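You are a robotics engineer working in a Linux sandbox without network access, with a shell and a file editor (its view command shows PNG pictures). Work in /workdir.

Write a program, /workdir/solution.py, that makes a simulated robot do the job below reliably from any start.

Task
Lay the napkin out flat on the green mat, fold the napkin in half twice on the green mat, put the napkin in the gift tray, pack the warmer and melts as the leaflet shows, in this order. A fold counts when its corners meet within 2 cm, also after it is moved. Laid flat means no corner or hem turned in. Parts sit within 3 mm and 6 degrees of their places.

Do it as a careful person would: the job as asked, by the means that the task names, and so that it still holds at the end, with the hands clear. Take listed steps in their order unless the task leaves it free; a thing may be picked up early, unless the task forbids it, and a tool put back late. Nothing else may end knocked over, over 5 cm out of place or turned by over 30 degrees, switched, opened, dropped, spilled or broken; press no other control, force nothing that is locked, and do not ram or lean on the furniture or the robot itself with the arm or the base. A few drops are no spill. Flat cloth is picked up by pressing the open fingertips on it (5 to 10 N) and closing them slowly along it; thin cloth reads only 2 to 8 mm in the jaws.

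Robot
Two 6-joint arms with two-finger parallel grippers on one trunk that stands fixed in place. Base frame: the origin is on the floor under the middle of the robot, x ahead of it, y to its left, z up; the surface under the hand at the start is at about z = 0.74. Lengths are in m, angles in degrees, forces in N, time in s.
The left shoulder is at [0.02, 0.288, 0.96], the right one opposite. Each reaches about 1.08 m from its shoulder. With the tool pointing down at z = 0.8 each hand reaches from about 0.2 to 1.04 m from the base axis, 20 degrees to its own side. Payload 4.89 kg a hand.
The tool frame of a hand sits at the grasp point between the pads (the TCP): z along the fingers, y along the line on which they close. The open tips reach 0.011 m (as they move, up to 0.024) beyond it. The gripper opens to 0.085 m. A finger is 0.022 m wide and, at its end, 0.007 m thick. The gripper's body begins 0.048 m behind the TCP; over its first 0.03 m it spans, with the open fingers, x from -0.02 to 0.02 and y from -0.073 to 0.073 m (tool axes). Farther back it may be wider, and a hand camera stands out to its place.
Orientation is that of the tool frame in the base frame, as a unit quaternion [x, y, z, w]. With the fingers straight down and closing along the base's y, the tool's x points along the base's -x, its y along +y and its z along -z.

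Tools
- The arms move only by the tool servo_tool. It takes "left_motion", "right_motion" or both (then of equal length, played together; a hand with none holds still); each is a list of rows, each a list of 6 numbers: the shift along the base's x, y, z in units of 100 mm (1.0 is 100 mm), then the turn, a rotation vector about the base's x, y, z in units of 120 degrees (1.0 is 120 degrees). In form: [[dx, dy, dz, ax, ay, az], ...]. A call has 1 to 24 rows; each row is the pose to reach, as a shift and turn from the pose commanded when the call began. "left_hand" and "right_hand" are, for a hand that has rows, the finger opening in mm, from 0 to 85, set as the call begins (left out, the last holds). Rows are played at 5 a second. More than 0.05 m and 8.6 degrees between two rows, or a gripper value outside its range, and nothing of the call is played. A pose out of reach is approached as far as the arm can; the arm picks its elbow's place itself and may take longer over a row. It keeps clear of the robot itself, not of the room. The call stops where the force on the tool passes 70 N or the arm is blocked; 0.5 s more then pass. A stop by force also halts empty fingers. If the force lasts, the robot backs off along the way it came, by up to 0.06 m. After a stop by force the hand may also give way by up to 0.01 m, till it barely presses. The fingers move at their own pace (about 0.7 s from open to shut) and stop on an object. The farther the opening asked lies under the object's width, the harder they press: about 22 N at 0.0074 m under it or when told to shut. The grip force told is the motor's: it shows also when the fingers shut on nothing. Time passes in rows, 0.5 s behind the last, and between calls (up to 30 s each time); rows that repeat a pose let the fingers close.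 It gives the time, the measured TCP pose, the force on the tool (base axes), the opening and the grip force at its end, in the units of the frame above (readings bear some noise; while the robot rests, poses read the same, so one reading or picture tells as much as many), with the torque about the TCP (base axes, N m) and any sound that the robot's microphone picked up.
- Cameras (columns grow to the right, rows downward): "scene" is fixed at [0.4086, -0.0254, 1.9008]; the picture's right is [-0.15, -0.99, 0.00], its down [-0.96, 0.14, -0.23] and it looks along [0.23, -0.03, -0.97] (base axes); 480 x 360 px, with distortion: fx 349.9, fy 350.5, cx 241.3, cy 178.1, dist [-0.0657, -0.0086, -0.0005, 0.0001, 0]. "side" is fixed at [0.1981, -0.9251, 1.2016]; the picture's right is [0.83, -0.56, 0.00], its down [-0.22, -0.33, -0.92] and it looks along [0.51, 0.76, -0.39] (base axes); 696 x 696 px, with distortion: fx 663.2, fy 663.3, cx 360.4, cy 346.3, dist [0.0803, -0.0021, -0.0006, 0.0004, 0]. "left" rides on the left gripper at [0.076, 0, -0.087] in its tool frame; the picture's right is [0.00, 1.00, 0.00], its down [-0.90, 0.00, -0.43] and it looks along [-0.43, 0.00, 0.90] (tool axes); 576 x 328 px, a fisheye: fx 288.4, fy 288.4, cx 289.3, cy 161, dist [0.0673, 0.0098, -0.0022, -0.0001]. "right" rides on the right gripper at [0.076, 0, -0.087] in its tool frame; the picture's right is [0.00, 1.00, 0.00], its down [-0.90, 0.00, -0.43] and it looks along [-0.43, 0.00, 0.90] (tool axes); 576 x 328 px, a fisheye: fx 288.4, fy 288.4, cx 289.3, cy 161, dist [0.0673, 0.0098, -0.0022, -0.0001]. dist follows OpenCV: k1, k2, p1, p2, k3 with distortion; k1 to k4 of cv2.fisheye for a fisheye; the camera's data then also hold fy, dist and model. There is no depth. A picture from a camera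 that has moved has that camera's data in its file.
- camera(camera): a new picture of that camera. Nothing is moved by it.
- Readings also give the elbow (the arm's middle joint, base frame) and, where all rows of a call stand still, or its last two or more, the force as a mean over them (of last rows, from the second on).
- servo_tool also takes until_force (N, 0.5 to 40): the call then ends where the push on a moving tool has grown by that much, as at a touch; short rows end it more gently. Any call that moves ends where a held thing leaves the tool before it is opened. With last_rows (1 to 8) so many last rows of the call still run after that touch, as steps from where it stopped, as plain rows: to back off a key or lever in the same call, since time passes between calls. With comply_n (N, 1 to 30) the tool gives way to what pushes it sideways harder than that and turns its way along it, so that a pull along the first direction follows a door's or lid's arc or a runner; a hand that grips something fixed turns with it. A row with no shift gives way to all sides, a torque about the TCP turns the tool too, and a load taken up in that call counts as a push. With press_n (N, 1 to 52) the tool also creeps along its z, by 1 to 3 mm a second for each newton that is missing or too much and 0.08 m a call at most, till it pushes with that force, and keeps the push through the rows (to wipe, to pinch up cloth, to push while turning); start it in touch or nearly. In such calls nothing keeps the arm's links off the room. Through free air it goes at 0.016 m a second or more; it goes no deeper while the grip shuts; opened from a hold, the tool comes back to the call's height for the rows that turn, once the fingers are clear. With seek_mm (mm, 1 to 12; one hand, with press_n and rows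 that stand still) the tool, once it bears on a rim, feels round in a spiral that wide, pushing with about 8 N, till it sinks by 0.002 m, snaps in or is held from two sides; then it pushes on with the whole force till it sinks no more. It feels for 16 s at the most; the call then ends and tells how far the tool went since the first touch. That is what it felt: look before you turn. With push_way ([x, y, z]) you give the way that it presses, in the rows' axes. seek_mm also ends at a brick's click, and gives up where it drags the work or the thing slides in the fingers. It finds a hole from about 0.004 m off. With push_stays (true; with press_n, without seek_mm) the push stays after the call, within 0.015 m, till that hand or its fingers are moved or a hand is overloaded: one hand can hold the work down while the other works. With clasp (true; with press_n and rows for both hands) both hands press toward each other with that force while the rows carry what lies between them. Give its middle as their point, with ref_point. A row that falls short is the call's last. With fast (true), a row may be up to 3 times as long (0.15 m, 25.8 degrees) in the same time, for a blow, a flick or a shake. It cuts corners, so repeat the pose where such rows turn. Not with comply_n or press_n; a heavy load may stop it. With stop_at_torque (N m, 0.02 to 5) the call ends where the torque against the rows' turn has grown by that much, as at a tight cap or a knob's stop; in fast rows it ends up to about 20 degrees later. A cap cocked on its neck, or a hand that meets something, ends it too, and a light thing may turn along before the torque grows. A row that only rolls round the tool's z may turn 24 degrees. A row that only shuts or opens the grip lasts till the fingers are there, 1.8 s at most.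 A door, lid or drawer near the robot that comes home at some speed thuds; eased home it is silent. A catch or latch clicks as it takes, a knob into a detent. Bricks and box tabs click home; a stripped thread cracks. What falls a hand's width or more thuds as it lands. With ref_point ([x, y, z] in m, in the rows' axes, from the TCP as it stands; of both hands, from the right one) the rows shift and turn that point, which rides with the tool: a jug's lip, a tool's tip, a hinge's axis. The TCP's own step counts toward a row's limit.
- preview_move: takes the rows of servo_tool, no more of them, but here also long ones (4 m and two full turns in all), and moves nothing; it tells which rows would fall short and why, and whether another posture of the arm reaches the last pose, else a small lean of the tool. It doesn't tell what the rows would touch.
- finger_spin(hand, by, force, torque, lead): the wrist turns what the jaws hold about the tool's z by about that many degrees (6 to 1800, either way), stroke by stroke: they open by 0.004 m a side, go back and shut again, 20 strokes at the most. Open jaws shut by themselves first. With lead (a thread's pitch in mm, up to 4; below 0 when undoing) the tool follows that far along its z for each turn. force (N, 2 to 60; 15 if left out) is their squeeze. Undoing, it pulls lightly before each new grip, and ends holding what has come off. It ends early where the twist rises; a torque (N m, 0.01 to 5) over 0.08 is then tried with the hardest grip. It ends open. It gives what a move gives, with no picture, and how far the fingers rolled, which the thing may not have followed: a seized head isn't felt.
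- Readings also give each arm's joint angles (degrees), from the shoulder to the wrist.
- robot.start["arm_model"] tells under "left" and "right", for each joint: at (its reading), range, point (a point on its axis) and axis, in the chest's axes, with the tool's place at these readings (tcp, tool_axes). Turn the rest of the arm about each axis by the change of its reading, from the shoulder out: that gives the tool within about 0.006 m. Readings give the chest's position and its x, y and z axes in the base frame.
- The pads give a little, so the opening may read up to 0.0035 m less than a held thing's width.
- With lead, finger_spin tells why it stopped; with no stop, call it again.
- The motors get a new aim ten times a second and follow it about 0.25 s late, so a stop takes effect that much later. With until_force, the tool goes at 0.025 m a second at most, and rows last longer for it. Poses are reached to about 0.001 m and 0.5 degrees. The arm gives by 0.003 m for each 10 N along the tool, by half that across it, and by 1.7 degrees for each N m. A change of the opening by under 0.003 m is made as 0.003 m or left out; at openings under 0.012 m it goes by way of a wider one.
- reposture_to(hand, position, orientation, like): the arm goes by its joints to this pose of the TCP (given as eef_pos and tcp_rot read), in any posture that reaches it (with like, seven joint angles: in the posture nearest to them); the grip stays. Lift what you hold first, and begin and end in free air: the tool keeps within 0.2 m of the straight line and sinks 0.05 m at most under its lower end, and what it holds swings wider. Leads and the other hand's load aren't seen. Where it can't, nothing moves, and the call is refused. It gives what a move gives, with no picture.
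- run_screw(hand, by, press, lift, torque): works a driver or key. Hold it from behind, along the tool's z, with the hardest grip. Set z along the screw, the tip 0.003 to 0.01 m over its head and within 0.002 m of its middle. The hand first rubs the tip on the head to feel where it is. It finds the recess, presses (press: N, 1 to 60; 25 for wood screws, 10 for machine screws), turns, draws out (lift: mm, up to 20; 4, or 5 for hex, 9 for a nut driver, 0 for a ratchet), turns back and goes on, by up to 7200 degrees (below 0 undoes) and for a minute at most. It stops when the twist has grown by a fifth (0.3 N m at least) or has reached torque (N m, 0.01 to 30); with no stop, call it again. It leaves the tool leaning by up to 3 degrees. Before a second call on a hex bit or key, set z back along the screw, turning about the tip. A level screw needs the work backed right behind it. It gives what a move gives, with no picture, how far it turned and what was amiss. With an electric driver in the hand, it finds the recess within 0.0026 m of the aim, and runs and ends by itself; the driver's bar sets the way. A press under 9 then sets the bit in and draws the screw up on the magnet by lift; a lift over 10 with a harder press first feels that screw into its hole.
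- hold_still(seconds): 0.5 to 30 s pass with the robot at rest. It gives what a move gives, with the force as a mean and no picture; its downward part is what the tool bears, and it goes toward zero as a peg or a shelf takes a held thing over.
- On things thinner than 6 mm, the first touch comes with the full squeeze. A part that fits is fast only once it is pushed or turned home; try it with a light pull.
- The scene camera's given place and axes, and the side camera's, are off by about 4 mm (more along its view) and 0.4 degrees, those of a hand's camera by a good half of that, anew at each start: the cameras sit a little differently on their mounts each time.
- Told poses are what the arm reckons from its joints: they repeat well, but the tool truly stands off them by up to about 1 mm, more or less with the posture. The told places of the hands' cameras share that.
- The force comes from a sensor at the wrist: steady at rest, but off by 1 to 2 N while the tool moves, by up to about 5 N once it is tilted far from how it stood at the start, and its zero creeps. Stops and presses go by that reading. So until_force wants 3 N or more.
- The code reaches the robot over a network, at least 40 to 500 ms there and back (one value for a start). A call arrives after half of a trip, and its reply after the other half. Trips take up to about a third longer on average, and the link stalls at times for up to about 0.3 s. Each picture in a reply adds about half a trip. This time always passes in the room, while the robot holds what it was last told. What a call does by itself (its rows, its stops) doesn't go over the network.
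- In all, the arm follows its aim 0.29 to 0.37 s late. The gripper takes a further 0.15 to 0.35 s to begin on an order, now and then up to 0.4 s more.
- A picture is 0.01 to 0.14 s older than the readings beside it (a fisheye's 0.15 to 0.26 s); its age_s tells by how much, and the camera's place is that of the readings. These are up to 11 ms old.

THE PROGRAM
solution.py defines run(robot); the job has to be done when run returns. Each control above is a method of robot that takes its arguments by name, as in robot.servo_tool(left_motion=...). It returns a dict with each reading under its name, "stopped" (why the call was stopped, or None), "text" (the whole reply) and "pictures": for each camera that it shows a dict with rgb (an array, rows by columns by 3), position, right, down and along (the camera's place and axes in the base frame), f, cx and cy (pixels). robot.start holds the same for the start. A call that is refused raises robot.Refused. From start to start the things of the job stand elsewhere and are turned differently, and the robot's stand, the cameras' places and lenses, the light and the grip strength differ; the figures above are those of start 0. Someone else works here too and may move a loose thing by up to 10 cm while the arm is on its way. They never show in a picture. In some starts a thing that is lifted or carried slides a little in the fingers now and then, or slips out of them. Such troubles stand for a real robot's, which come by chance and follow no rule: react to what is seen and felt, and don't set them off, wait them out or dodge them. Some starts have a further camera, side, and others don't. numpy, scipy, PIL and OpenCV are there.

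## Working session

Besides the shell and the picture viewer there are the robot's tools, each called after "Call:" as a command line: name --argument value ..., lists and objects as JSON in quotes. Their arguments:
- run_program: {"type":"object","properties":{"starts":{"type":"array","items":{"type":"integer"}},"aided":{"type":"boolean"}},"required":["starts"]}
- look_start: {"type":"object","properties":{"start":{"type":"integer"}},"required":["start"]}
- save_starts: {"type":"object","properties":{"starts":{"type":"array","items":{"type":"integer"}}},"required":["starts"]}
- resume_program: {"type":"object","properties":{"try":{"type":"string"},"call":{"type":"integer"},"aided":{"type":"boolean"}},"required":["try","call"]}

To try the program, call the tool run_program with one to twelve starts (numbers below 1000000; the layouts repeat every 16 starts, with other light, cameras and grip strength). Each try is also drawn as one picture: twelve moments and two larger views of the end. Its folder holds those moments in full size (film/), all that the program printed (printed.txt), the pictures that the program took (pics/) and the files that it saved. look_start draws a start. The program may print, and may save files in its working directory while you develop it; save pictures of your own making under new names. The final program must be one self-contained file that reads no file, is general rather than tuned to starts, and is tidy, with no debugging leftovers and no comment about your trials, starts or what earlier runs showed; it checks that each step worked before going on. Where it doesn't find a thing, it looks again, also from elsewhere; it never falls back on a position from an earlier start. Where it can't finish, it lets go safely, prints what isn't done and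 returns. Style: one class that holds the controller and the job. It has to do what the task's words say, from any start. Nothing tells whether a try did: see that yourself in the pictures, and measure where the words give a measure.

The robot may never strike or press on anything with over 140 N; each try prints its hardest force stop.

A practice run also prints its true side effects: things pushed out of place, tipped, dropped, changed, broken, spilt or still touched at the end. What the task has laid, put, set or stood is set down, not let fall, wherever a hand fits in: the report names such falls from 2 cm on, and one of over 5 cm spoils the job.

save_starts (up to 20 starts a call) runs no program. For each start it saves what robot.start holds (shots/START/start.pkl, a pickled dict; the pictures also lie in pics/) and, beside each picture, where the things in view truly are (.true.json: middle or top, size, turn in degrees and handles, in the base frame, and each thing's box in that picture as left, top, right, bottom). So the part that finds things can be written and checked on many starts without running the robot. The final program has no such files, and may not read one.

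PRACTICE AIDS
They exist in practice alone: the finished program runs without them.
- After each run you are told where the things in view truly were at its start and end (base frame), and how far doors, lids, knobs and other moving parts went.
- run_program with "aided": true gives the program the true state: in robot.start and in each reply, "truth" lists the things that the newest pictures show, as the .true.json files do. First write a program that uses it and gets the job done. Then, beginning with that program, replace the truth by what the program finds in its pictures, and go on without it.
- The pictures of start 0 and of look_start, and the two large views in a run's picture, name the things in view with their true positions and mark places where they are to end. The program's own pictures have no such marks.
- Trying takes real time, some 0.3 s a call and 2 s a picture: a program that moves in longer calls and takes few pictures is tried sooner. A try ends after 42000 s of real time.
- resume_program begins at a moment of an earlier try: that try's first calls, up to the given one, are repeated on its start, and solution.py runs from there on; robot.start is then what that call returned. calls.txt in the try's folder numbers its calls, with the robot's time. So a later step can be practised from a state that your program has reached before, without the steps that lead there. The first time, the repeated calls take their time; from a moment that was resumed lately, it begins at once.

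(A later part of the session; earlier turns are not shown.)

Call:
run_program --starts '[0,1,2,3,4,5,6,7,8,9,10,11]' --aided true

```text
start 0: the program ran to its end; ended at 328 s after 157 calls; force stops 0; side effects: none; picture: runs/011_start0/film.png
truly, at the start (base frame, m): napkin middle [0.656, 0.025, 0.761], its own corners [[0.571, 0.098, 0.744], [0.616, -0.027, 0.741], [0.626, 0.018, 0.798], [0.782, -0.001, 0.741]], 22% lying open; green mat top [0.698, 0.098, 0.74], turned -90.0 degrees; gift tray top [0.585, -0.257, 0.758], turned -90.0 degrees; beeswax tealight middle [0.576, -0.491, 0.764], turned 82.0 degrees; melt warmer middle [0.647, -0.421, 0.781], turned 72.0 degrees; warmer dish middle [0.765, -0.538, 0.762], turned 105.0 degrees; pink wax melt middle [0.69, -0.522, 0.762], turned -168.0 degrees; green wax melt middle [0.548, -0.424, 0.762], turned -122.0 degrees; orange wax melt middle [0.72, -0.461, 0.762], turned 161.0 degrees; purple wax melt middle [0.635, -0.543, 0.762], turned 88.0 degrees; red wax melt middle [0.494, -0.531, 0.762], turned -80.0 degrees; gift board middle [0.636, -0.372, 0.746], turned -90.0 degrees; gift tray middle [0.632, -0.257, 0.765], turned -90.0 degrees
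truly, at the end (base frame, m): napkin middle [0.664, 0.129, 0.745], its own corners [[0.85, -0.013, 0.749], [0.526, -0.039, 0.742], [0.506, 0.275, 0.741], [0.771, 0.303, 0.741]], 81% lying open; green mat top [0.698, 0.098, 0.74], turned -90.0 degrees; gift tray top [0.585, -0.257, 0.758], turned -90.0 degrees; beeswax tealight middle [0.576, -0.491, 0.764], turned 82.0 degrees; melt warmer middle [0.647, -0.421, 0.781], turned 72.0 degrees; warmer dish middle [0.765, -0.538, 0.762], turned 105.0 degrees; pink wax melt middle [0.69, -0.522, 0.762], turned -168.0 degrees; green wax melt middle [0.548, -0.424, 0.762], turned -122.0 degrees; orange wax melt middle [0.72, -0.461, 0.762], turned 161.0 degrees; purple wax melt middle [0.635, -0.543, 0.762], turned 88.0 degrees; red wax melt middle [0.494, -0.531, 0.762], turned -80.0 degrees; gift board middle [0.636, -0.372, 0.746], turned -90.0 degrees; gift tray middle [0.632, -0.257, 0.765], turned -90.0 degrees

start 1: the program ran to its end; ended at 402 s after 198 calls; force stops 0; side effects: none; picture: runs/011_start1/film.png
truly, at the start (base frame, m): napkin middle [0.806, 0.08, 0.762], its own corners [[0.712, 0.128, 0.741], [0.775, 0.023, 0.741], [0.767, 0.044, 0.778], [0.95, 0.137, 0.741]], 23% lying open; green mat top [0.798, 0.148, 0.74], turned -90.0 degrees; gift tray top [0.685, -0.207, 0.758], turned -90.0 degrees; beeswax tealight middle [0.638, -0.377, 0.764], turned -90.0 degrees; melt warmer middle [0.819, -0.397, 0.781], turned -90.0 degrees; warmer dish middle [0.833, -0.477, 0.762], turned -19.0 degrees; pink wax melt middle [0.881, -0.359, 0.762], turned -55.0 degrees; green wax melt middle [0.729, -0.372, 0.762], turned -90.0 degrees; orange wax melt middle [0.659, -0.512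, 0.762], turned -90.0 degrees; purple wax melt middle [0.691, -0.423, 0.762], turned -19.0 degrees; red wax melt middle [0.569, -0.381, 0.762], turned 104.0 degrees; gift tray middle [0.732, -0.207, 0.765], turned -90.0 degrees; gift board middle [0.736, -0.322, 0.746], turned -90.0 degrees; gift leaflet middle [1.047, -0.301, 0.873], turned -86.0 degrees
truly, at the end (base frame, m): napkin middle [0.683, -0.205, 0.761], its own corners [[0.615, -0.116, 0.759], [0.606, -0.127, 0.765], [0.587, -0.138, 0.759], [0.616, -0.122, 0.766]], 28% lying open; green mat top [0.798, 0.148, 0.74], turned -90.0 degrees; gift tray top [0.685, -0.207, 0.758], turned -90.0 degrees; beeswax tealight middle [0.638, -0.377, 0.764], turned -90.0 degrees; melt warmer middle [0.819, -0.397, 0.781], turned -90.0 degrees; warmer dish middle [0.833, -0.477, 0.762], turned -19.0 degrees; pink wax melt middle [0.881, -0.359, 0.762], turned -54.0 degrees; green wax melt middle [0.729, -0.372, 0.762], turned -90.0 degrees; orange wax melt middle [0.659, -0.512, 0.762], turned -90.0 degrees; purple wax melt middle [0.691, -0.423, 0.762], turned -18.0 degrees; red wax melt middle [0.569, -0.381, 0.762], turned 104.0 degrees; gift tray middle [0.732, -0.207, 0.765], turned -90.0 degrees; gift board middle [0.736, -0.322, 0.746], turned -90.0 degrees; gift leaflet middle [1.047, -0.301, 0.873], turned -86.0 degrees

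start 2: the program ran to its end; ended at 347 s after 172 calls; force stops 0; side effects: none; picture: runs/011_start2/film.png
truly, at the start (base frame, m): napkin middle [0.761, 0.14, 0.761], its own corners [[0.679, 0.17, 0.745], [0.72, 0.074, 0.741], [0.725, 0.111, 0.758], [0.794, 0.216, 0.764]], 20% lying open; green mat top [0.748, 0.148, 0.74], turned -90.0 degrees; gift tray top [0.635, -0.207, 0.758], turned -90.0 degrees; beeswax tealight middle [0.589, -0.36, 0.764], turned 40.0 degrees; melt warmer middle [0.769, -0.397, 0.781], turned -90.0 degrees; warmer dish middle [0.769, -0.497, 0.762], turned -90.0 degrees; pink wax melt middle [0.615, -0.508, 0.762], turned -89.0 degrees; green wax melt middle [0.832, -0.412, 0.762], turned 6.0 degrees; orange wax melt middle [0.605, -0.455, 0.762], turned 112.0 degrees; purple wax melt middle [0.646, -0.381, 0.762], turned -4.0 degrees; red wax melt middle [0.568, -0.589, 0.755], turned -4.0 degrees; gift board middle [0.686, -0.322, 0.746], turned -90.0 degrees; gift tray middle [0.682, -0.207, 0.765], turned -90.0 degrees
truly, at the end (base frame, m): napkin middle [0.624, -0.24, 0.767], its own corners [[0.505, -0.275, 0.796], [0.526, -0.249, 0.783], [0.553, -0.14, 0.759], [0.55, -0.14, 0.761]], 31% lying open; green mat top [0.748, 0.148, 0.74], turned -90.0 degrees; gift tray top [0.635, -0.207, 0.758], turned -90.0 degrees; beeswax tealight middle [0.589, -0.36, 0.764], turned 40.0 degrees; melt warmer middle [0.769, -0.397, 0.781], turned -90.0 degrees; warmer dish middle [0.769, -0.497, 0.762], turned -90.0 degrees; pink wax melt middle [0.615, -0.508, 0.762], turned -89.0 degrees; green wax melt middle [0.832, -0.412, 0.762], turned 6.0 degrees; orange wax melt middle [0.605, -0.455, 0.762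], turned 112.0 degrees; purple wax melt middle [0.646, -0.381, 0.762], turned -4.0 degrees; red wax melt middle [0.568, -0.589, 0.755], turned -4.0 degrees; gift tray middle [0.682, -0.207, 0.765], turned -90.0 degrees; gift board middle [0.686, -0.322, 0.746], turned -90.0 degrees

start 3: the program ran to its end; ended at 212 s after 103 calls; force stops 0; side effects: none; picture: runs/011_start3/film.png
truly, at the start (base frame, m): napkin middle [0.622, 0.118, 0.765], its own corners [[0.561, 0.192, 0.753], [0.588, 0.094, 0.741], [0.559, 0.118, 0.771], [0.707, 0.107, 0.779]], 17% lying open; green mat top [0.648, 0.098, 0.74], turned -90.0 degrees; gift tray top [0.535, -0.257, 0.758], turned -90.0 degrees; beeswax tealight middle [0.502, -0.446, 0.764], turned -140.0 degrees; melt warmer middle [0.709, -0.466, 0.781], turned 17.0 degrees; warmer dish middle [0.624, -0.527, 0.762], turned -170.0 degrees; pink wax melt middle [0.557, -0.549, 0.762], turned -90.0 degrees; green wax melt middle [0.639, -0.448, 0.762], turned -47.0 degrees; orange wax melt middle [0.536, -0.502, 0.762], turned 97.0 degrees; purple wax melt middle [0.575, -0.406, 0.762], turned 141.0 degrees; red wax melt middle [0.449, -0.53, 0.762], turned -137.0 degrees; gift board middle [0.586, -0.372, 0.746], turned -90.0 degrees; gift tray middle [0.582, -0.257, 0.765], turned -90.0 degrees; gift leaflet middle [0.937, -0.357, 0.873], turned -78.0 degrees
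truly, at the end (base frame, m): napkin middle [0.535, -0.265, 0.761], its own corners [[0.454, -0.206, 0.764], [0.45, -0.213, 0.762], [0.449, -0.174, 0.76], [0.454, -0.174, 0.759]], 28% lying open; green mat top [0.648, 0.098, 0.74], turned -90.0 degrees; gift tray top [0.535, -0.257, 0.758], turned -90.0 degrees; beeswax tealight middle [0.502, -0.446, 0.764], turned -140.0 degrees; melt warmer middle [0.709, -0.466, 0.781], turned 17.0 degrees; warmer dish middle [0.624, -0.527, 0.762], turned -170.0 degrees; pink wax melt middle [0.557, -0.549, 0.762], turned -90.0 degrees; green wax melt middle [0.639, -0.448, 0.762], turned -47.0 degrees; orange wax melt middle [0.536, -0.502, 0.762], turned 97.0 degrees; purple wax melt middle [0.575, -0.406, 0.762], turned 141.0 degrees; red wax melt middle [0.449, -0.53, 0.762], turned -137.0 degrees; gift tray middle [0.582, -0.257, 0.765], turned -90.0 degrees; gift board middle [0.586, -0.372, 0.746], turned -90.0 degrees

start 4: the program ran to its end; ended at 293 s after 122 calls; force stops 0; side effects: none; picture: runs/011_start4/film.png
truly, at the start (base frame, m): napkin middle [0.788, 0.305, 0.762], its own corners [[0.717, 0.354, 0.748], [0.738, 0.261, 0.741], [0.724, 0.298, 0.748], [0.841, 0.342, 0.781]], 18% lying open; green mat top [0.748, 0.298, 0.74], turned -90.0 degrees; gift tray top [0.635, -0.057, 0.758], turned -90.0 degrees; beeswax tealight middle [0.588, -0.227, 0.764], turned -90.0 degrees; melt warmer middle [0.811, -0.226, 0.781], turned -159.0 degrees; warmer dish middle [0.769, -0.347, 0.762], turned -90.0 degrees; pink wax melt middle [0.679, -0.362, 0.762], turned -90.0 degrees; green wax melt middle [0.737, -0.232, 0.762], turned 13.0 degrees; orange wax melt middle [0.651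, -0.298, 0.762], turned 160.0 degrees; purple wax melt middle [0.702, -0.305, 0.762], turned -172.0 degrees; red wax melt middle [0.532, -0.409, 0.762], turned 41.0 degrees; gift board middle [0.686, -0.172, 0.746], turned -90.0 degrees; gift tray middle [0.682, -0.057, 0.765], turned -90.0 degrees; gift leaflet middle [1.041, -0.185, 0.873], turned -74.0 degrees; blue t-shirt middle [0.877, -0.547, 0.775], its own corners (two of the hem, then the upper outer ends) [[0.796, -0.542, 0.742], [0.872, -0.524, 0.741], [0.893, -0.645, 0.741], [0.816, -0.474, 0.743]], the middle of its top edge [0.969, -0.6, 0.742], 17% lying open
truly, at the end (base frame, m): napkin middle [0.641, -0.04, 0.761], its own corners [[0.554, 0.038, 0.761], [0.572, 0.047, 0.765], [0.589, 0.05, 0.781], [0.569, 0.044, 0.759]], 27% lying open; green mat top [0.748, 0.298, 0.74], turned -90.0 degrees; gift tray top [0.635, -0.057, 0.758], turned -90.0 degrees; beeswax tealight middle [0.589, -0.227, 0.764], turned -90.0 degrees; melt warmer middle [0.811, -0.226, 0.781], turned -159.0 degrees; warmer dish middle [0.769, -0.347, 0.762], turned -90.0 degrees; pink wax melt middle [0.679, -0.362, 0.762], turned -90.0 degrees; green wax melt middle [0.737, -0.232, 0.762], turned 12.0 degrees; orange wax melt middle [0.651, -0.298, 0.762], turned 159.0 degrees; purple wax melt middle [0.702, -0.305, 0.762], turned -173.0 degrees; red wax melt middle [0.532, -0.409, 0.762], turned 41.0 degrees; gift tray middle [0.682, -0.057, 0.765], turned -90.0 degrees; gift board middle [0.686, -0.172, 0.746], turned -90.0 degrees

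start 5: the program ran to its end; ended at 237 s after 113 calls; force stops 0; side effects: none; picture: runs/011_start5/film.png
truly, at the start (base frame, m): napkin middle [0.742, 0.257, 0.763], its own corners [[0.656, 0.305, 0.742], [0.71, 0.211, 0.741], [0.683, 0.242, 0.76], [0.885, 0.238, 0.741]], 21% lying open; green mat top [0.798, 0.248, 0.74], turned -90.0 degrees; gift tray top [0.685, -0.107, 0.758], turned -90.0 degrees; beeswax tealight middle [0.638, -0.277, 0.764], turned -90.0 degrees; melt warmer middle [0.804, -0.285, 0.781], turned 76.0 degrees; warmer dish middle [0.87, -0.397, 0.762], turned -110.0 degrees; pink wax melt middle [0.728, -0.265, 0.762], turned -11.0 degrees; green wax melt middle [0.657, -0.376, 0.762], turned -68.0 degrees; orange wax melt middle [0.888, -0.315, 0.762], turned -149.0 degrees; purple wax melt middle [0.716, -0.315, 0.762], turned -23.0 degrees; red wax melt middle [0.624, -0.474, 0.756], turned 122.0 degrees; gift board middle [0.736, -0.222, 0.746], turned -90.0 degrees; gift tray middle [0.732, -0.107, 0.765], turned -90.0 degrees
truly, at the end (base frame, m): napkin middle [0.865, 0.269, 0.748], its own corners [[0.705, 0.29, 0.741], [0.691, 0.277, 0.741], [1.002, 0.218, 0.741], [1.006, 0.273, 0.74]], 33% lying open; green mat top [0.798, 0.248, 0.74], turned -90.0 degrees; gift tray top [0.685, -0.107, 0.758], turned -90.0 degrees; beeswax tealight middle [0.638, -0.277, 0.764], turned -90.0 degrees; melt warmer middle [0.804, -0.285, 0.781], turned 76.0 degrees; warmer dish middle [0.87, -0.397, 0.762], turned -110.0 degrees; pink wax melt middle [0.728, -0.265, 0.762], turned -11.0 degrees; green wax melt middle [0.657, -0.376, 0.762], turned -68.0 degrees; orange wax melt middle [0.888, -0.315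, 0.762], turned -149.0 degrees; purple wax melt middle [0.716, -0.315, 0.762], turned -23.0 degrees; red wax melt middle [0.624, -0.474, 0.756], turned 122.0 degrees; gift board middle [0.736, -0.222, 0.746], turned -90.0 degrees; gift tray middle [0.732, -0.107, 0.765], turned -90.0 degrees

start 6: the program ran to its end; ended at 267 s after 130 calls; force stops 0; side effects: none; picture: runs/011_start6/film.png
truly, at the start (base frame, m): napkin middle [0.755, 0.252, 0.764], its own corners [[0.656, 0.276, 0.741], [0.73, 0.193, 0.741], [0.729, 0.228, 0.793], [0.885, 0.302, 0.742]], 22% lying open; green mat top [0.748, 0.298, 0.74], turned -90.0 degrees; gift tray top [0.635, -0.057, 0.758], turned -90.0 degrees; beeswax tealight middle [0.588, -0.227, 0.764], turned -90.0 degrees; melt warmer middle [0.787, -0.236, 0.781], turned 34.0 degrees; warmer dish middle [0.8, -0.36, 0.762], turned -44.0 degrees; pink wax melt middle [0.679, -0.362, 0.762], turned -90.0 degrees; green wax melt middle [0.679, -0.222, 0.762], turned -90.0 degrees; orange wax melt middle [0.605, -0.279, 0.762], turned 71.0 degrees; purple wax melt middle [0.679, -0.292, 0.762], turned -90.0 degrees; red wax melt middle [0.654, -0.439, 0.755], turned 4.0 degrees; gift board middle [0.686, -0.172, 0.746], turned -90.0 degrees; gift tray middle [0.682, -0.057, 0.765], turned -90.0 degrees
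truly, at the end (base frame, m): napkin middle [0.617, -0.075, 0.766], its own corners [[0.535, -0.035, 0.801], [0.54, 0.036, 0.759], [0.549, 0.001, 0.768], [0.544, -0.097, 0.79]], 30% lying open; green mat top [0.748, 0.298, 0.74], turned -90.0 degrees; gift tray top [0.635, -0.057, 0.758], turned -90.0 degrees; beeswax tealight middle [0.588, -0.227, 0.764], turned -90.0 degrees; melt warmer middle [0.787, -0.236, 0.781], turned 34.0 degrees; warmer dish middle [0.8, -0.36, 0.762], turned -44.0 degrees; pink wax melt middle [0.679, -0.362, 0.762], turned -90.0 degrees; green wax melt middle [0.679, -0.222, 0.762], turned -90.0 degrees; orange wax melt middle [0.605, -0.279, 0.762], turned 71.0 degrees; purple wax melt middle [0.679, -0.292, 0.762], turned -90.0 degrees; red wax melt middle [0.654, -0.439, 0.755], turned 4.0 degrees; gift tray middle [0.682, -0.057, 0.765], turned -90.0 degrees; gift board middle [0.686, -0.172, 0.746], turned -90.0 degrees

start 7: the program ran to its end; ended at 207 s after 104 calls; force stops 0; side effects: none; picture: runs/011_start7/film.png
truly, at the start (base frame, m): napkin middle [0.651, 0.195, 0.762], its own corners [[0.554, 0.209, 0.753], [0.63, 0.126, 0.741], [0.599, 0.167, 0.77], [0.681, 0.287, 0.742]], 19% lying open; green mat top [0.698, 0.148, 0.74], turned -90.0 degrees; gift tray top [0.585, -0.207, 0.758], turned -90.0 degrees; beeswax tealight middle [0.539, -0.363, 0.764], turned -86.0 degrees; melt warmer middle [0.755, -0.407, 0.781], turned -123.0 degrees; warmer dish middle [0.719, -0.497, 0.762], turned -90.0 degrees; pink wax melt middle [0.655, -0.426, 0.762], turned -83.0 degrees; green wax melt middle [0.598, -0.374, 0.762], turned 23.0 degrees; orange wax melt middle [0.559, -0.512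, 0.762], turned -90.0 degrees; purple wax melt middle [0.592, -0.44, 0.762], turned -55.0 degrees; red wax melt middle [0.482, -0.431, 0.762], turned 47.0 degrees; gift board middle [0.636, -0.322, 0.746], turned -90.0 degrees; gift tray middle [0.632, -0.207, 0.765], turned -90.0 degrees; gift leaflet middle [0.928, -0.344, 0.873], turned -91.0 degrees
truly, at the end (base frame, m): napkin middle [0.586, -0.211, 0.762], its own corners [[0.494, -0.132, 0.76], [0.494, -0.138, 0.763], [0.512, -0.134, 0.765], [0.517, -0.134, 0.764]], 26% lying open; green mat top [0.698, 0.148, 0.74], turned -90.0 degrees; gift tray top [0.585, -0.207, 0.758], turned -90.0 degrees; beeswax tealight middle [0.539, -0.363, 0.764], turned -86.0 degrees; melt warmer middle [0.755, -0.407, 0.781], turned -123.0 degrees; warmer dish middle [0.719, -0.497, 0.762], turned -90.0 degrees; pink wax melt middle [0.655, -0.426, 0.762], turned -83.0 degrees; green wax melt middle [0.598, -0.374, 0.762], turned 23.0 degrees; orange wax melt middle [0.559, -0.512, 0.762], turned -90.0 degrees; purple wax melt middle [0.592, -0.44, 0.762], turned -55.0 degrees; red wax melt middle [0.482, -0.431, 0.762], turned 47.0 degrees; gift tray middle [0.632, -0.207, 0.765], turned -90.0 degrees; gift board middle [0.636, -0.322, 0.746], turned -90.0 degrees; gift leaflet middle [0.928, -0.344, 0.873], turned -91.0 degrees

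start 8: the program ran to its end; ended at 170 s after 84 calls; force stops 0; side effects: none; picture: runs/011_start8/film.png
truly, at the start (base frame, m): napkin middle [0.666, 0.094, 0.764], its own corners [[0.575, 0.089, 0.742], [0.624, -0.003, 0.741], [0.619, 0.026, 0.744], [0.714, 0.221, 0.754]], 21% lying open; green mat top [0.648, 0.148, 0.74], turned -90.0 degrees; gift tray top [0.535, -0.207, 0.758], turned -90.0 degrees; beeswax tealight middle [0.488, -0.377, 0.764], turned -90.0 degrees; melt warmer middle [0.691, -0.377, 0.781], turned -73.0 degrees; warmer dish middle [0.72, -0.478, 0.762], turned 21.0 degrees; pink wax melt middle [0.574, -0.464, 0.762], turned 95.0 degrees; green wax melt middle [0.602, -0.396, 0.762], turned -163.0 degrees; orange wax melt middle [0.509, -0.512, 0.762], turned -90.0 degrees; purple wax melt middle [0.521, -0.449, 0.762], turned 180.0 degrees; red wax melt middle [0.423, -0.405, 0.762], turned 90.0 degrees; gift tray middle [0.582, -0.207, 0.765], turned -90.0 degrees; gift board middle [0.586, -0.322, 0.746], turned -90.0 degrees; gift leaflet middle [0.929, -0.262, 0.873], turned -107.0 degrees
truly, at the end (base frame, m): napkin middle [0.54, -0.206, 0.761], its own corners [[0.462, -0.123, 0.762], [0.459, -0.137, 0.761], [0.462, -0.126, 0.759], [0.464, -0.123, 0.763]], 26% lying open; green mat top [0.648, 0.148, 0.74], turned -90.0 degrees; gift tray top [0.535, -0.207, 0.758], turned -90.0 degrees; beeswax tealight middle [0.489, -0.377, 0.764], turned -90.0 degrees; melt warmer middle [0.691, -0.377, 0.781], turned -73.0 degrees; warmer dish middle [0.72, -0.478, 0.762], turned 21.0 degrees; pink wax melt middle [0.574, -0.464, 0.762], turned 95.0 degrees; green wax melt middle [0.602, -0.396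, 0.762], turned -163.0 degrees; orange wax melt middle [0.509, -0.512, 0.762], turned -90.0 degrees; purple wax melt middle [0.521, -0.449, 0.762], turned 180.0 degrees; red wax melt middle [0.423, -0.405, 0.762], turned 90.0 degrees; gift tray middle [0.582, -0.207, 0.765], turned -90.0 degrees; gift board middle [0.586, -0.322, 0.746], turned -90.0 degrees; gift leaflet middle [0.929, -0.262, 0.873], turned -107.0 degrees

start 9: the program ran to its end; ended at 312 s after 155 calls; force stops 0; side effects: none; picture: runs/011_start9/film.png
truly, at the start (base frame, m): napkin middle [0.748, 0.209, 0.764], its own corners [[0.652, 0.206, 0.741], [0.734, 0.134, 0.741], [0.696, 0.156, 0.769], [0.799, 0.336, 0.741]], 19% lying open; green mat top [0.798, 0.248, 0.74], turned -90.0 degrees; gift tray top [0.685, -0.107, 0.758], turned -90.0 degrees; beeswax tealight middle [0.638, -0.277, 0.764], turned -90.0 degrees; melt warmer middle [0.846, -0.275, 0.781], turned -178.0 degrees; warmer dish middle [0.794, -0.404, 0.762], turned 107.0 degrees; pink wax melt middle [0.723, -0.251, 0.762], turned 107.0 degrees; green wax melt middle [0.884, -0.372, 0.762], turned 4.0 degrees; orange wax melt middle [0.764, -0.299, 0.762], turned -89.0 degrees; purple wax melt middle [0.678, -0.355, 0.762], turned -94.0 degrees; red wax melt middle [0.589, -0.447, 0.762], turned 141.0 degrees; gift board middle [0.736, -0.222, 0.746], turned -90.0 degrees; gift tray middle [0.732, -0.107, 0.765], turned -90.0 degrees
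truly, at the end (base frame, m): napkin middle [0.694, -0.104, 0.762], its own corners [[0.634, -0.021, 0.778], [0.616, -0.036, 0.778], [0.606, -0.031, 0.759], [0.603, -0.037, 0.761]], 26% lying open; green mat top [0.798, 0.248, 0.74], turned -90.0 degrees; gift tray top [0.685, -0.107, 0.758], turned -90.0 degrees; beeswax tealight middle [0.639, -0.277, 0.764], turned -90.0 degrees; melt warmer middle [0.846, -0.275, 0.781], turned -178.0 degrees; warmer dish middle [0.794, -0.404, 0.762], turned 107.0 degrees; pink wax melt middle [0.723, -0.251, 0.762], turned 107.0 degrees; green wax melt middle [0.884, -0.372, 0.762], turned 4.0 degrees; orange wax melt middle [0.764, -0.299, 0.762], turned -89.0 degrees; purple wax melt middle [0.678, -0.355, 0.762], turned -94.0 degrees; red wax melt middle [0.589, -0.447, 0.762], turned 141.0 degrees; gift tray middle [0.732, -0.107, 0.765], turned -90.0 degrees; gift board middle [0.736, -0.222, 0.746], turned -90.0 degrees; gift leaflet middle [1.075, -0.206, 0.873], turned -84.0 degrees

start 10: the program ran to its end; ended at 160 s after 100 calls; force stops 0; side effects: none; picture: runs/011_start10/film.png
truly, at the start (base frame, m): napkin middle [0.718, 0.178, 0.764], its own corners [[0.618, 0.175, 0.749], [0.705, 0.099, 0.741], [0.67, 0.14, 0.78], [0.78, 0.305, 0.749]], 20% lying open; green mat top [0.748, 0.148, 0.74], turned -90.0 degrees; gift tray top [0.635, -0.207, 0.758], turned -90.0 degrees; beeswax tealight middle [0.623, -0.403, 0.764], turned -13.0 degrees; melt warmer middle [0.813, -0.376, 0.781], turned -101.0 degrees; warmer dish middle [0.769, -0.497, 0.762], turned -90.0 degrees; pink wax melt middle [0.693, -0.463, 0.762], turned 22.0 degrees; green wax melt middle [0.709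, -0.41, 0.762], turned 2.0 degrees; orange wax melt middle [0.609, -0.512, 0.762], turned -90.0 degrees; purple wax melt middle [0.838, -0.478, 0.762], turned 45.0 degrees; red wax melt middle [0.539, -0.519, 0.762], turned 88.0 degrees; gift board middle [0.686, -0.322, 0.746], turned -90.0 degrees; gift tray middle [0.682, -0.207, 0.765], turned -90.0 degrees
truly, at the end (base frame, m): napkin middle [0.7, 0.135, 0.743], its own corners [[0.619, 0.215, 0.745], [0.621, 0.215, 0.741], [0.658, 0.239, 0.741], [0.627, 0.217, 0.745]], 28% lying open; green mat top [0.748, 0.148, 0.74], turned -90.0 degrees; gift tray top [0.635, -0.207, 0.758], turned -90.0 degrees; beeswax tealight middle [0.623, -0.403, 0.764], turned -13.0 degrees; melt warmer middle [0.813, -0.376, 0.781], turned -101.0 degrees; warmer dish middle [0.769, -0.497, 0.762], turned -90.0 degrees; pink wax melt middle [0.693, -0.463, 0.762], turned 22.0 degrees; green wax melt middle [0.709, -0.41, 0.762], turned 2.0 degrees; orange wax melt middle [0.609, -0.512, 0.762], turned -90.0 degrees; purple wax melt middle [0.838, -0.478, 0.762], turned 45.0 degrees; red wax melt middle [0.539, -0.519, 0.762], turned 88.0 degrees; gift board middle [0.686, -0.322, 0.746], turned -90.0 degrees; gift tray middle [0.682, -0.207, 0.765], turned -90.0 degrees

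start 11: the program ran to its end; ended at 143 s after 58 calls; force stops 0; side effects: gift napkin on the floor; picture: runs/011_start11/film.png
truly, at the start (base frame, m): napkin middle [0.716, 0.134, 0.76], its own corners [[0.609, 0.141, 0.744], [0.667, 0.072, 0.741], [0.692, 0.065, 0.757], [0.815, 0.228, 0.757]], 25% lying open; green mat top [0.748, 0.148, 0.74], turned -90.0 degrees; gift tray top [0.635, -0.207, 0.758], turned -90.0 degrees; beeswax tealight middle [0.635, -0.355, 0.764], turned -84.0 degrees; melt warmer middle [0.769, -0.397, 0.781], turned -90.0 degrees; warmer dish middle [0.75, -0.494, 0.762], turned 36.0 degrees; pink wax melt middle [0.679, -0.512, 0.762], turned -90.0 degrees; green wax melt middle [0.834, -0.436, 0.762], turned -124.0 degrees; orange wax melt middle [0.598, -0.448, 0.762], turned -60.0 degrees; purple wax melt middle [0.676, -0.42, 0.762], turned 25.0 degrees; red wax melt middle [0.53, -0.396, 0.762], turned -110.0 degrees; gift tray middle [0.682, -0.207, 0.765], turned -90.0 degrees; gift board middle [0.686, -0.322, 0.746], turned -90.0 degrees
truly, at the end (base frame, m): napkin middle [0.482, 0.114, 0.012], its own corners [[0.453, 0.098, 0.018], [0.513, 0.15, 0.019], [0.48, 0.263, 0.005], [0.55, -0.025, 0.001]], 31% lying open; green mat top [0.748, 0.148, 0.74], turned -90.0 degrees; gift tray top [0.635, -0.207, 0.758], turned -90.0 degrees; beeswax tealight middle [0.635, -0.355, 0.764], turned -84.0 degrees; melt warmer middle [0.769, -0.397, 0.781], turned -90.0 degrees; warmer dish middle [0.75, -0.494, 0.762], turned 36.0 degrees; pink wax melt middle [0.679, -0.512, 0.762], turned -90.0 degrees; green wax melt middle [0.834, -0.436, 0.762], turned -124.0 degrees; orange wax melt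 middle [0.598, -0.448, 0.762], turned -60.0 degrees; purple wax melt middle [0.676, -0.42, 0.762], turned 25.0 degrees; red wax melt middle [0.53, -0.396, 0.762], turned -110.0 degrees; gift board middle [0.686, -0.322, 0.746], turned -90.0 degrees; gift tray middle [0.682, -0.207, 0.765], turned -90.0 degrees
```

```bash
cd /workdir; ls; ls runs | tail -30; wc -l src/*.py
```

```text
crop.py
ds.py
fake.py
geo.py
lg.sh
lib.py
mk.sh
mont.py
old
pics
runs
shots
show.py
solution.py
src
start0
strip.py
t1.py
t2.py
t3.py
v
004_start9
005_start1
006_start1
007_start1
008_start0
008_start1
008_start12
008_start13
008_start14
008_start2
008_start3
008_start4
008_start5
008_start6
008_start7
008_start8
009_start1
010_start1
011_start0
011_start1
011_start10
011_start11
011_start2
011_start3
011_start4
011_start5
011_start6
011_start7
011_start8
011_start9
   86 src/a_head.py
  128 src/b_motion.py
  104 src/c_cloth_vision.py
  376 src/d_cloth.py
    5 src/run1.py
   28 src/run2.py
   13 src/run3.py
   19 src/run4.py
    1 src/x_common.py
   38 src/z_dev.py
  798 total
```

```bash
cd /workdir; cat src/a_head.py src/b_motion.py
```

```text
"""Spread, fold and pack a napkin, then pack a melt warmer and its wax melts into a gift tray."""
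import cv2
import numpy as np
from scipy import ndimage, optimize
from scipy.spatial.transform import Rotation

HANDS = ("left", "right")
TABLE = 0.74
SHOULDER_Z = 0.96
ARM_AXIS = {"left": np.array([0.06, 0.42]), "right": np.array([0.06, -0.42])}
WRIST_TURN = 168.0     # how far a hand turns either way from the plane of its arm
TIP = 0.023            # how far nearly shut fingertips reach beyond the TCP
MAT = 0.44
NAPKIN = 0.335
CELL = 0.0015          # metres per pixel in top views of the mat


def unit(degrees):
    return np.array([np.cos(np.radians(degrees)), np.sin(np.radians(degrees))])


def heading(v):
    return float(np.degrees(np.arctan2(v[1], v[0])))


def wrap(degrees, period=360.0):
    return (degrees + period / 2) % period - period / 2


def norm(v):
    return np.linalg.norm(v, axis=-1)


def disc(radius):
    size = 2 * int(round(radius)) + 1
    return cv2.getStructuringElement(cv2.MORPH_ELLIPSE, (size, size))


def project(pic, points):
    """Pixels at which a picture shows points of the base frame."""
    d = np.asarray(points, float) - pic["position"]
    x, y, z = d @ pic["right"], d @ pic["down"], d @ pic["along"]
    k = pic.get("dist", np.zeros(5))
    if pic.get("model") == "fisheye":
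        r = np.maximum(np.hypot(x, y), 1e-9)
        t = np.arctan2(r, z)
        s = t * np.polyval([k[3], k[2], k[1], k[0], 1.0], t * t) / r
        u, v = x * s, y * s
    else:
        a, b = x / np.maximum(z, 1e-3), y / np.maximum(z, 1e-3)
        r2 = np.minimum(a * a + b * b, 1.5)
        s = np.polyval([k[4], k[1], k[0], 1.0], r2)
        u = a * s + 2 * k[2] * a * b + k[3] * (r2 + 2 * a * a)
        v = b * s + k[2] * (r2 + 2 * b * b) + 2 * k[3] * a * b
    return np.stack([u * pic["f"] + pic["cx"], v * pic.get("fy", pic["f"]) + pic["cy"]], -1)


def grid(centre, half_x, half_y, cell):
    """The x and y of every pixel of a top view; rows run along x, columns along y."""
    xs = centre[0] + np.arange(-round(half_x / cell), round(half_x / cell) + 1) * cell
    ys = centre[1] + np.arange(-round(half_y / cell), round(half_y / cell) + 1) * cell
    return np.stack(np.meshgrid(xs, ys, indexing="ij"), -1)


def top_view(pic, xy, z):
    """The picture's colours on the level z, and which of them the camera really sees."""
    uv = project(pic, np.concatenate([xy, np.full(xy.shape[:-1] + (1,), z)], -1)).astype(np.float32)
    seen = cv2.remap(pic["free"], uv[..., 0], uv[..., 1], cv2.INTER_LINEAR) == 255
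    rgb = cv2.remap(np.ascontiguousarray(pic["rgb"]), uv[..., 0], uv[..., 1], cv2.INTER_LINEAR)
    return rgb.astype(np.float32), seen


def tints(rgb):
    """Red over green and green over blue, as logarithms: they hardly change with shade."""
    logs = np.log(rgb + 8.0)
    return logs[..., 0] - logs[..., 1], logs[..., 1] - logs[..., 2]


def largest(mask, weight=None):
    labels, count = ndimage.label(mask)
    if not count:
        return np.zeros(mask.shape, bool)
    sizes = ndimage.sum(mask if weight is None else weight, labels, np.arange(1, count + 1))
    return labels == 1 + np.argmax(sizes)


class GiftPacker:
    """The controller and the job.

    A pose is [x, y, z, yaw, lean x, lean y]. Yaw is the heading of the hand: its camera trails
    and its jaws close across it. Lean is the level way in which the fingers point, in degrees.
    """

    def __init__(self, robot):
        self.robot = robot
        self.now = robot.start
        self.mat = None
        self.twist = {}

    # ------------------------------------------------------------------ motion

    @staticmethod
    def attitude(pose):
        lean = Rotation.from_rotvec([pose[5], -pose[4], 0.0], degrees=True)
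        return lean * Rotation.from_euler("yz", [180.0, pose[3]], degrees=True)

    @staticmethod
    def facing(hand, xy):
        """The heading of the arm's plane when the hand is over xy."""
        out = xy - ARM_AXIS[hand]
        offset = np.degrees(np.arcsin(min(0.134 / norm(out), 1.0)))
        return heading(out) + (offset if hand == "left" else -offset)

    def pose(self, hand):
        place, turn = np.array(self.now[hand + "_eef_pos"]), Rotation.from_quat(self.now[hand + "_tcp_rot"])
        along = turn.apply([0.0, 0.0, 1.0])
        lean = along[:2] / max(norm(along[:2]), 1e-9) * np.degrees(np.arccos(np.clip(-along[2], -1, 1)))
        upright = Rotation.from_rotvec([-lean[1], lean[0], 0.0], degrees=True) * turn
        facing = self.facing(hand, place[:2])
        return np.array([*place, facing + wrap(heading(upright.apply([-1.0, 0.0, 0.0])) - facing), *lean])

    def width(self, hand):
        return self.now[hand + "_width"]

    def reaches(self, hand, pose):
        along = self.attitude(pose).apply([0.0, 0.0, 1.0])
        wrist = np.asarray(pose[:3]) - 0.242 * along
        out = wrist[:2] - ARM_AXIS[hand]
        pitch = np.arctan2(along[:2] @ out / norm(out), -along[2])
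        radius = np.sqrt(max(out @ out - 0.134 ** 2, 0.0))
        return np.hypot(radius - 0.1 * np.cos(pitch), wrist[2] - 0.1 * np.sin(pitch) - SHOULDER_Z) < 0.802

    def placed(self, xy, z, yaw, lean, ahead=0.0):
        """The pose that puts the point `ahead` of the TCP at xy and z."""
        pose = np.array([*xy, z, yaw, *lean])
        pose[:3] -= self.attitude(pose).apply([0.0, 0.0, ahead])
        return pose

    def aim(self, hand, xy, z, yaw=0.0, lean=(0.0, 0.0), ahead=0.0):
        """Like placed, but where the arm would fall short the hand leans outward as needed."""
        facing, out = self.facing(hand, xy), unit(heading(xy - ARM_AXIS[hand]))
        yaw = np.clip(yaw, facing - WRIST_TURN, facing + WRIST_TURN)
        for more in range(0, 62, 2):
            pose = self.placed(xy, z, yaw, np.asarray(lean) + more * out, ahead)
            if self.reaches(hand, pose):
                break
        return pose

    def raised(self, hand, z):
        pose = self.pose(hand)
        return self.aim(hand, pose[:2], max(z, pose[2]), pose[3], pose[4:])

    def call(self, name, **arguments):
        self.now = getattr(self.robot, name)(**arguments)
        return self.now["stopped"]

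    def go(self, paths, speed=0.24, grip=None, **options):
        """Take the hands through lists of poses together. Returns why the move stopped, or None."""
        paths = {hand: [self.pose(hand), *np.atleast_2d(path)] for hand, path in paths.items()}
        count = max(len(path) for path in paths.values())
        paths = {hand: np.array(path + path[-1:] * (count - len(path))) for hand, path in paths.items()}
        spans = np.full(count - 1, 1e-3)
        for path in paths.values():
            turns = Rotation.concatenate([self.attitude(pose) for pose in path])
            steps = np.diff(path, axis=0)
            angles = np.maximum(np.degrees((turns[1:] * turns[:-1].inv()).magnitude()), norm(steps[:, 3:]))
            spans = np.maximum(spans, np.maximum(norm(steps[:, :3]) / speed, angles / 40.0))
        knots = np.concatenate([[0.0], np.cumsum(spans)])
        pace = np.ones(int(np.ceil(knots[-1] / 0.2)) + (knots[-1] > 0.3))
        pace[[0, -1]] = 0.5
        times = np.cumsum(pace) / pace.sum() * knots[-1]
        poses = {hand: np.array([np.interp(times, knots, column) for column in path.T]).T
                 for hand, path in paths.items()}
        origin = {hand: path[0] for hand, path in paths.items()}
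        for part in np.array_split(np.arange(len(times)), -(-len(times) // 24)):
            arguments = dict(options)
            for hand in paths:
                back = self.attitude(origin[hand]).inv()
                arguments[hand + "_motion"] = [
                    [*((pose[:3] - origin[hand][:3]) * 10).tolist(),
                     *((self.attitude(pose) * back).as_rotvec(degrees=True) / 120).tolist()]
                    for pose in poses[hand][part]]
                if grip and hand in grip:
                    arguments[hand + "_hand"] = float(grip[hand])
                origin[hand] = poses[hand][part[-1]]
            if self.call("servo_tool", **arguments):
                return self.now["stopped"]
        return None

    def stay(self, hands, rows=1, grip=None, **options):
        """Rows that stand still: to open, shut or press."""
        for hand in hands:
            options[hand + "_motion"] = [[0.0] * 6] * rows
            if grip is not None:
                options[hand + "_hand"] = float(grip)
        return self.call("servo_tool", **options)

    def look(self, camera):
        return self.unmasked(camera, self.robot.camera(camera=camera)["pictures"][camera])

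    def unmasked(self, camera, pic):
        """The picture with "free" added: the pixels that the camera's own fingers do not cover."""
        free = np.full(pic["rgb"].shape[:2], 255, np.uint8)
        if camera in HANDS:
            pose, half = self.pose(camera), self.width(camera) / 2
            tip = 0.027 - 0.014 * (half / 0.0425) ** 3
            for side in (-1, 1):
                for x, ys, zs in ((0.013, (-0.003, 0.011), (-0.03, tip)), (0.018, (0.0, 0.018), (-0.04, tip - 0.022)),
                                  (0.022, (-0.006, 0.034), (-0.06, tip - 0.036))):
                    box = [(sx * x, side * (half + y), z) for sx in (-1, 1) for y in ys for z in zs]
                    pixels = project(pic, pose[:3] + self.attitude(pose).apply(box))
                    cv2.fillConvexPoly(free, cv2.convexHull(pixels.astype(np.int32)), 0)
        return dict(pic, free=free)
```

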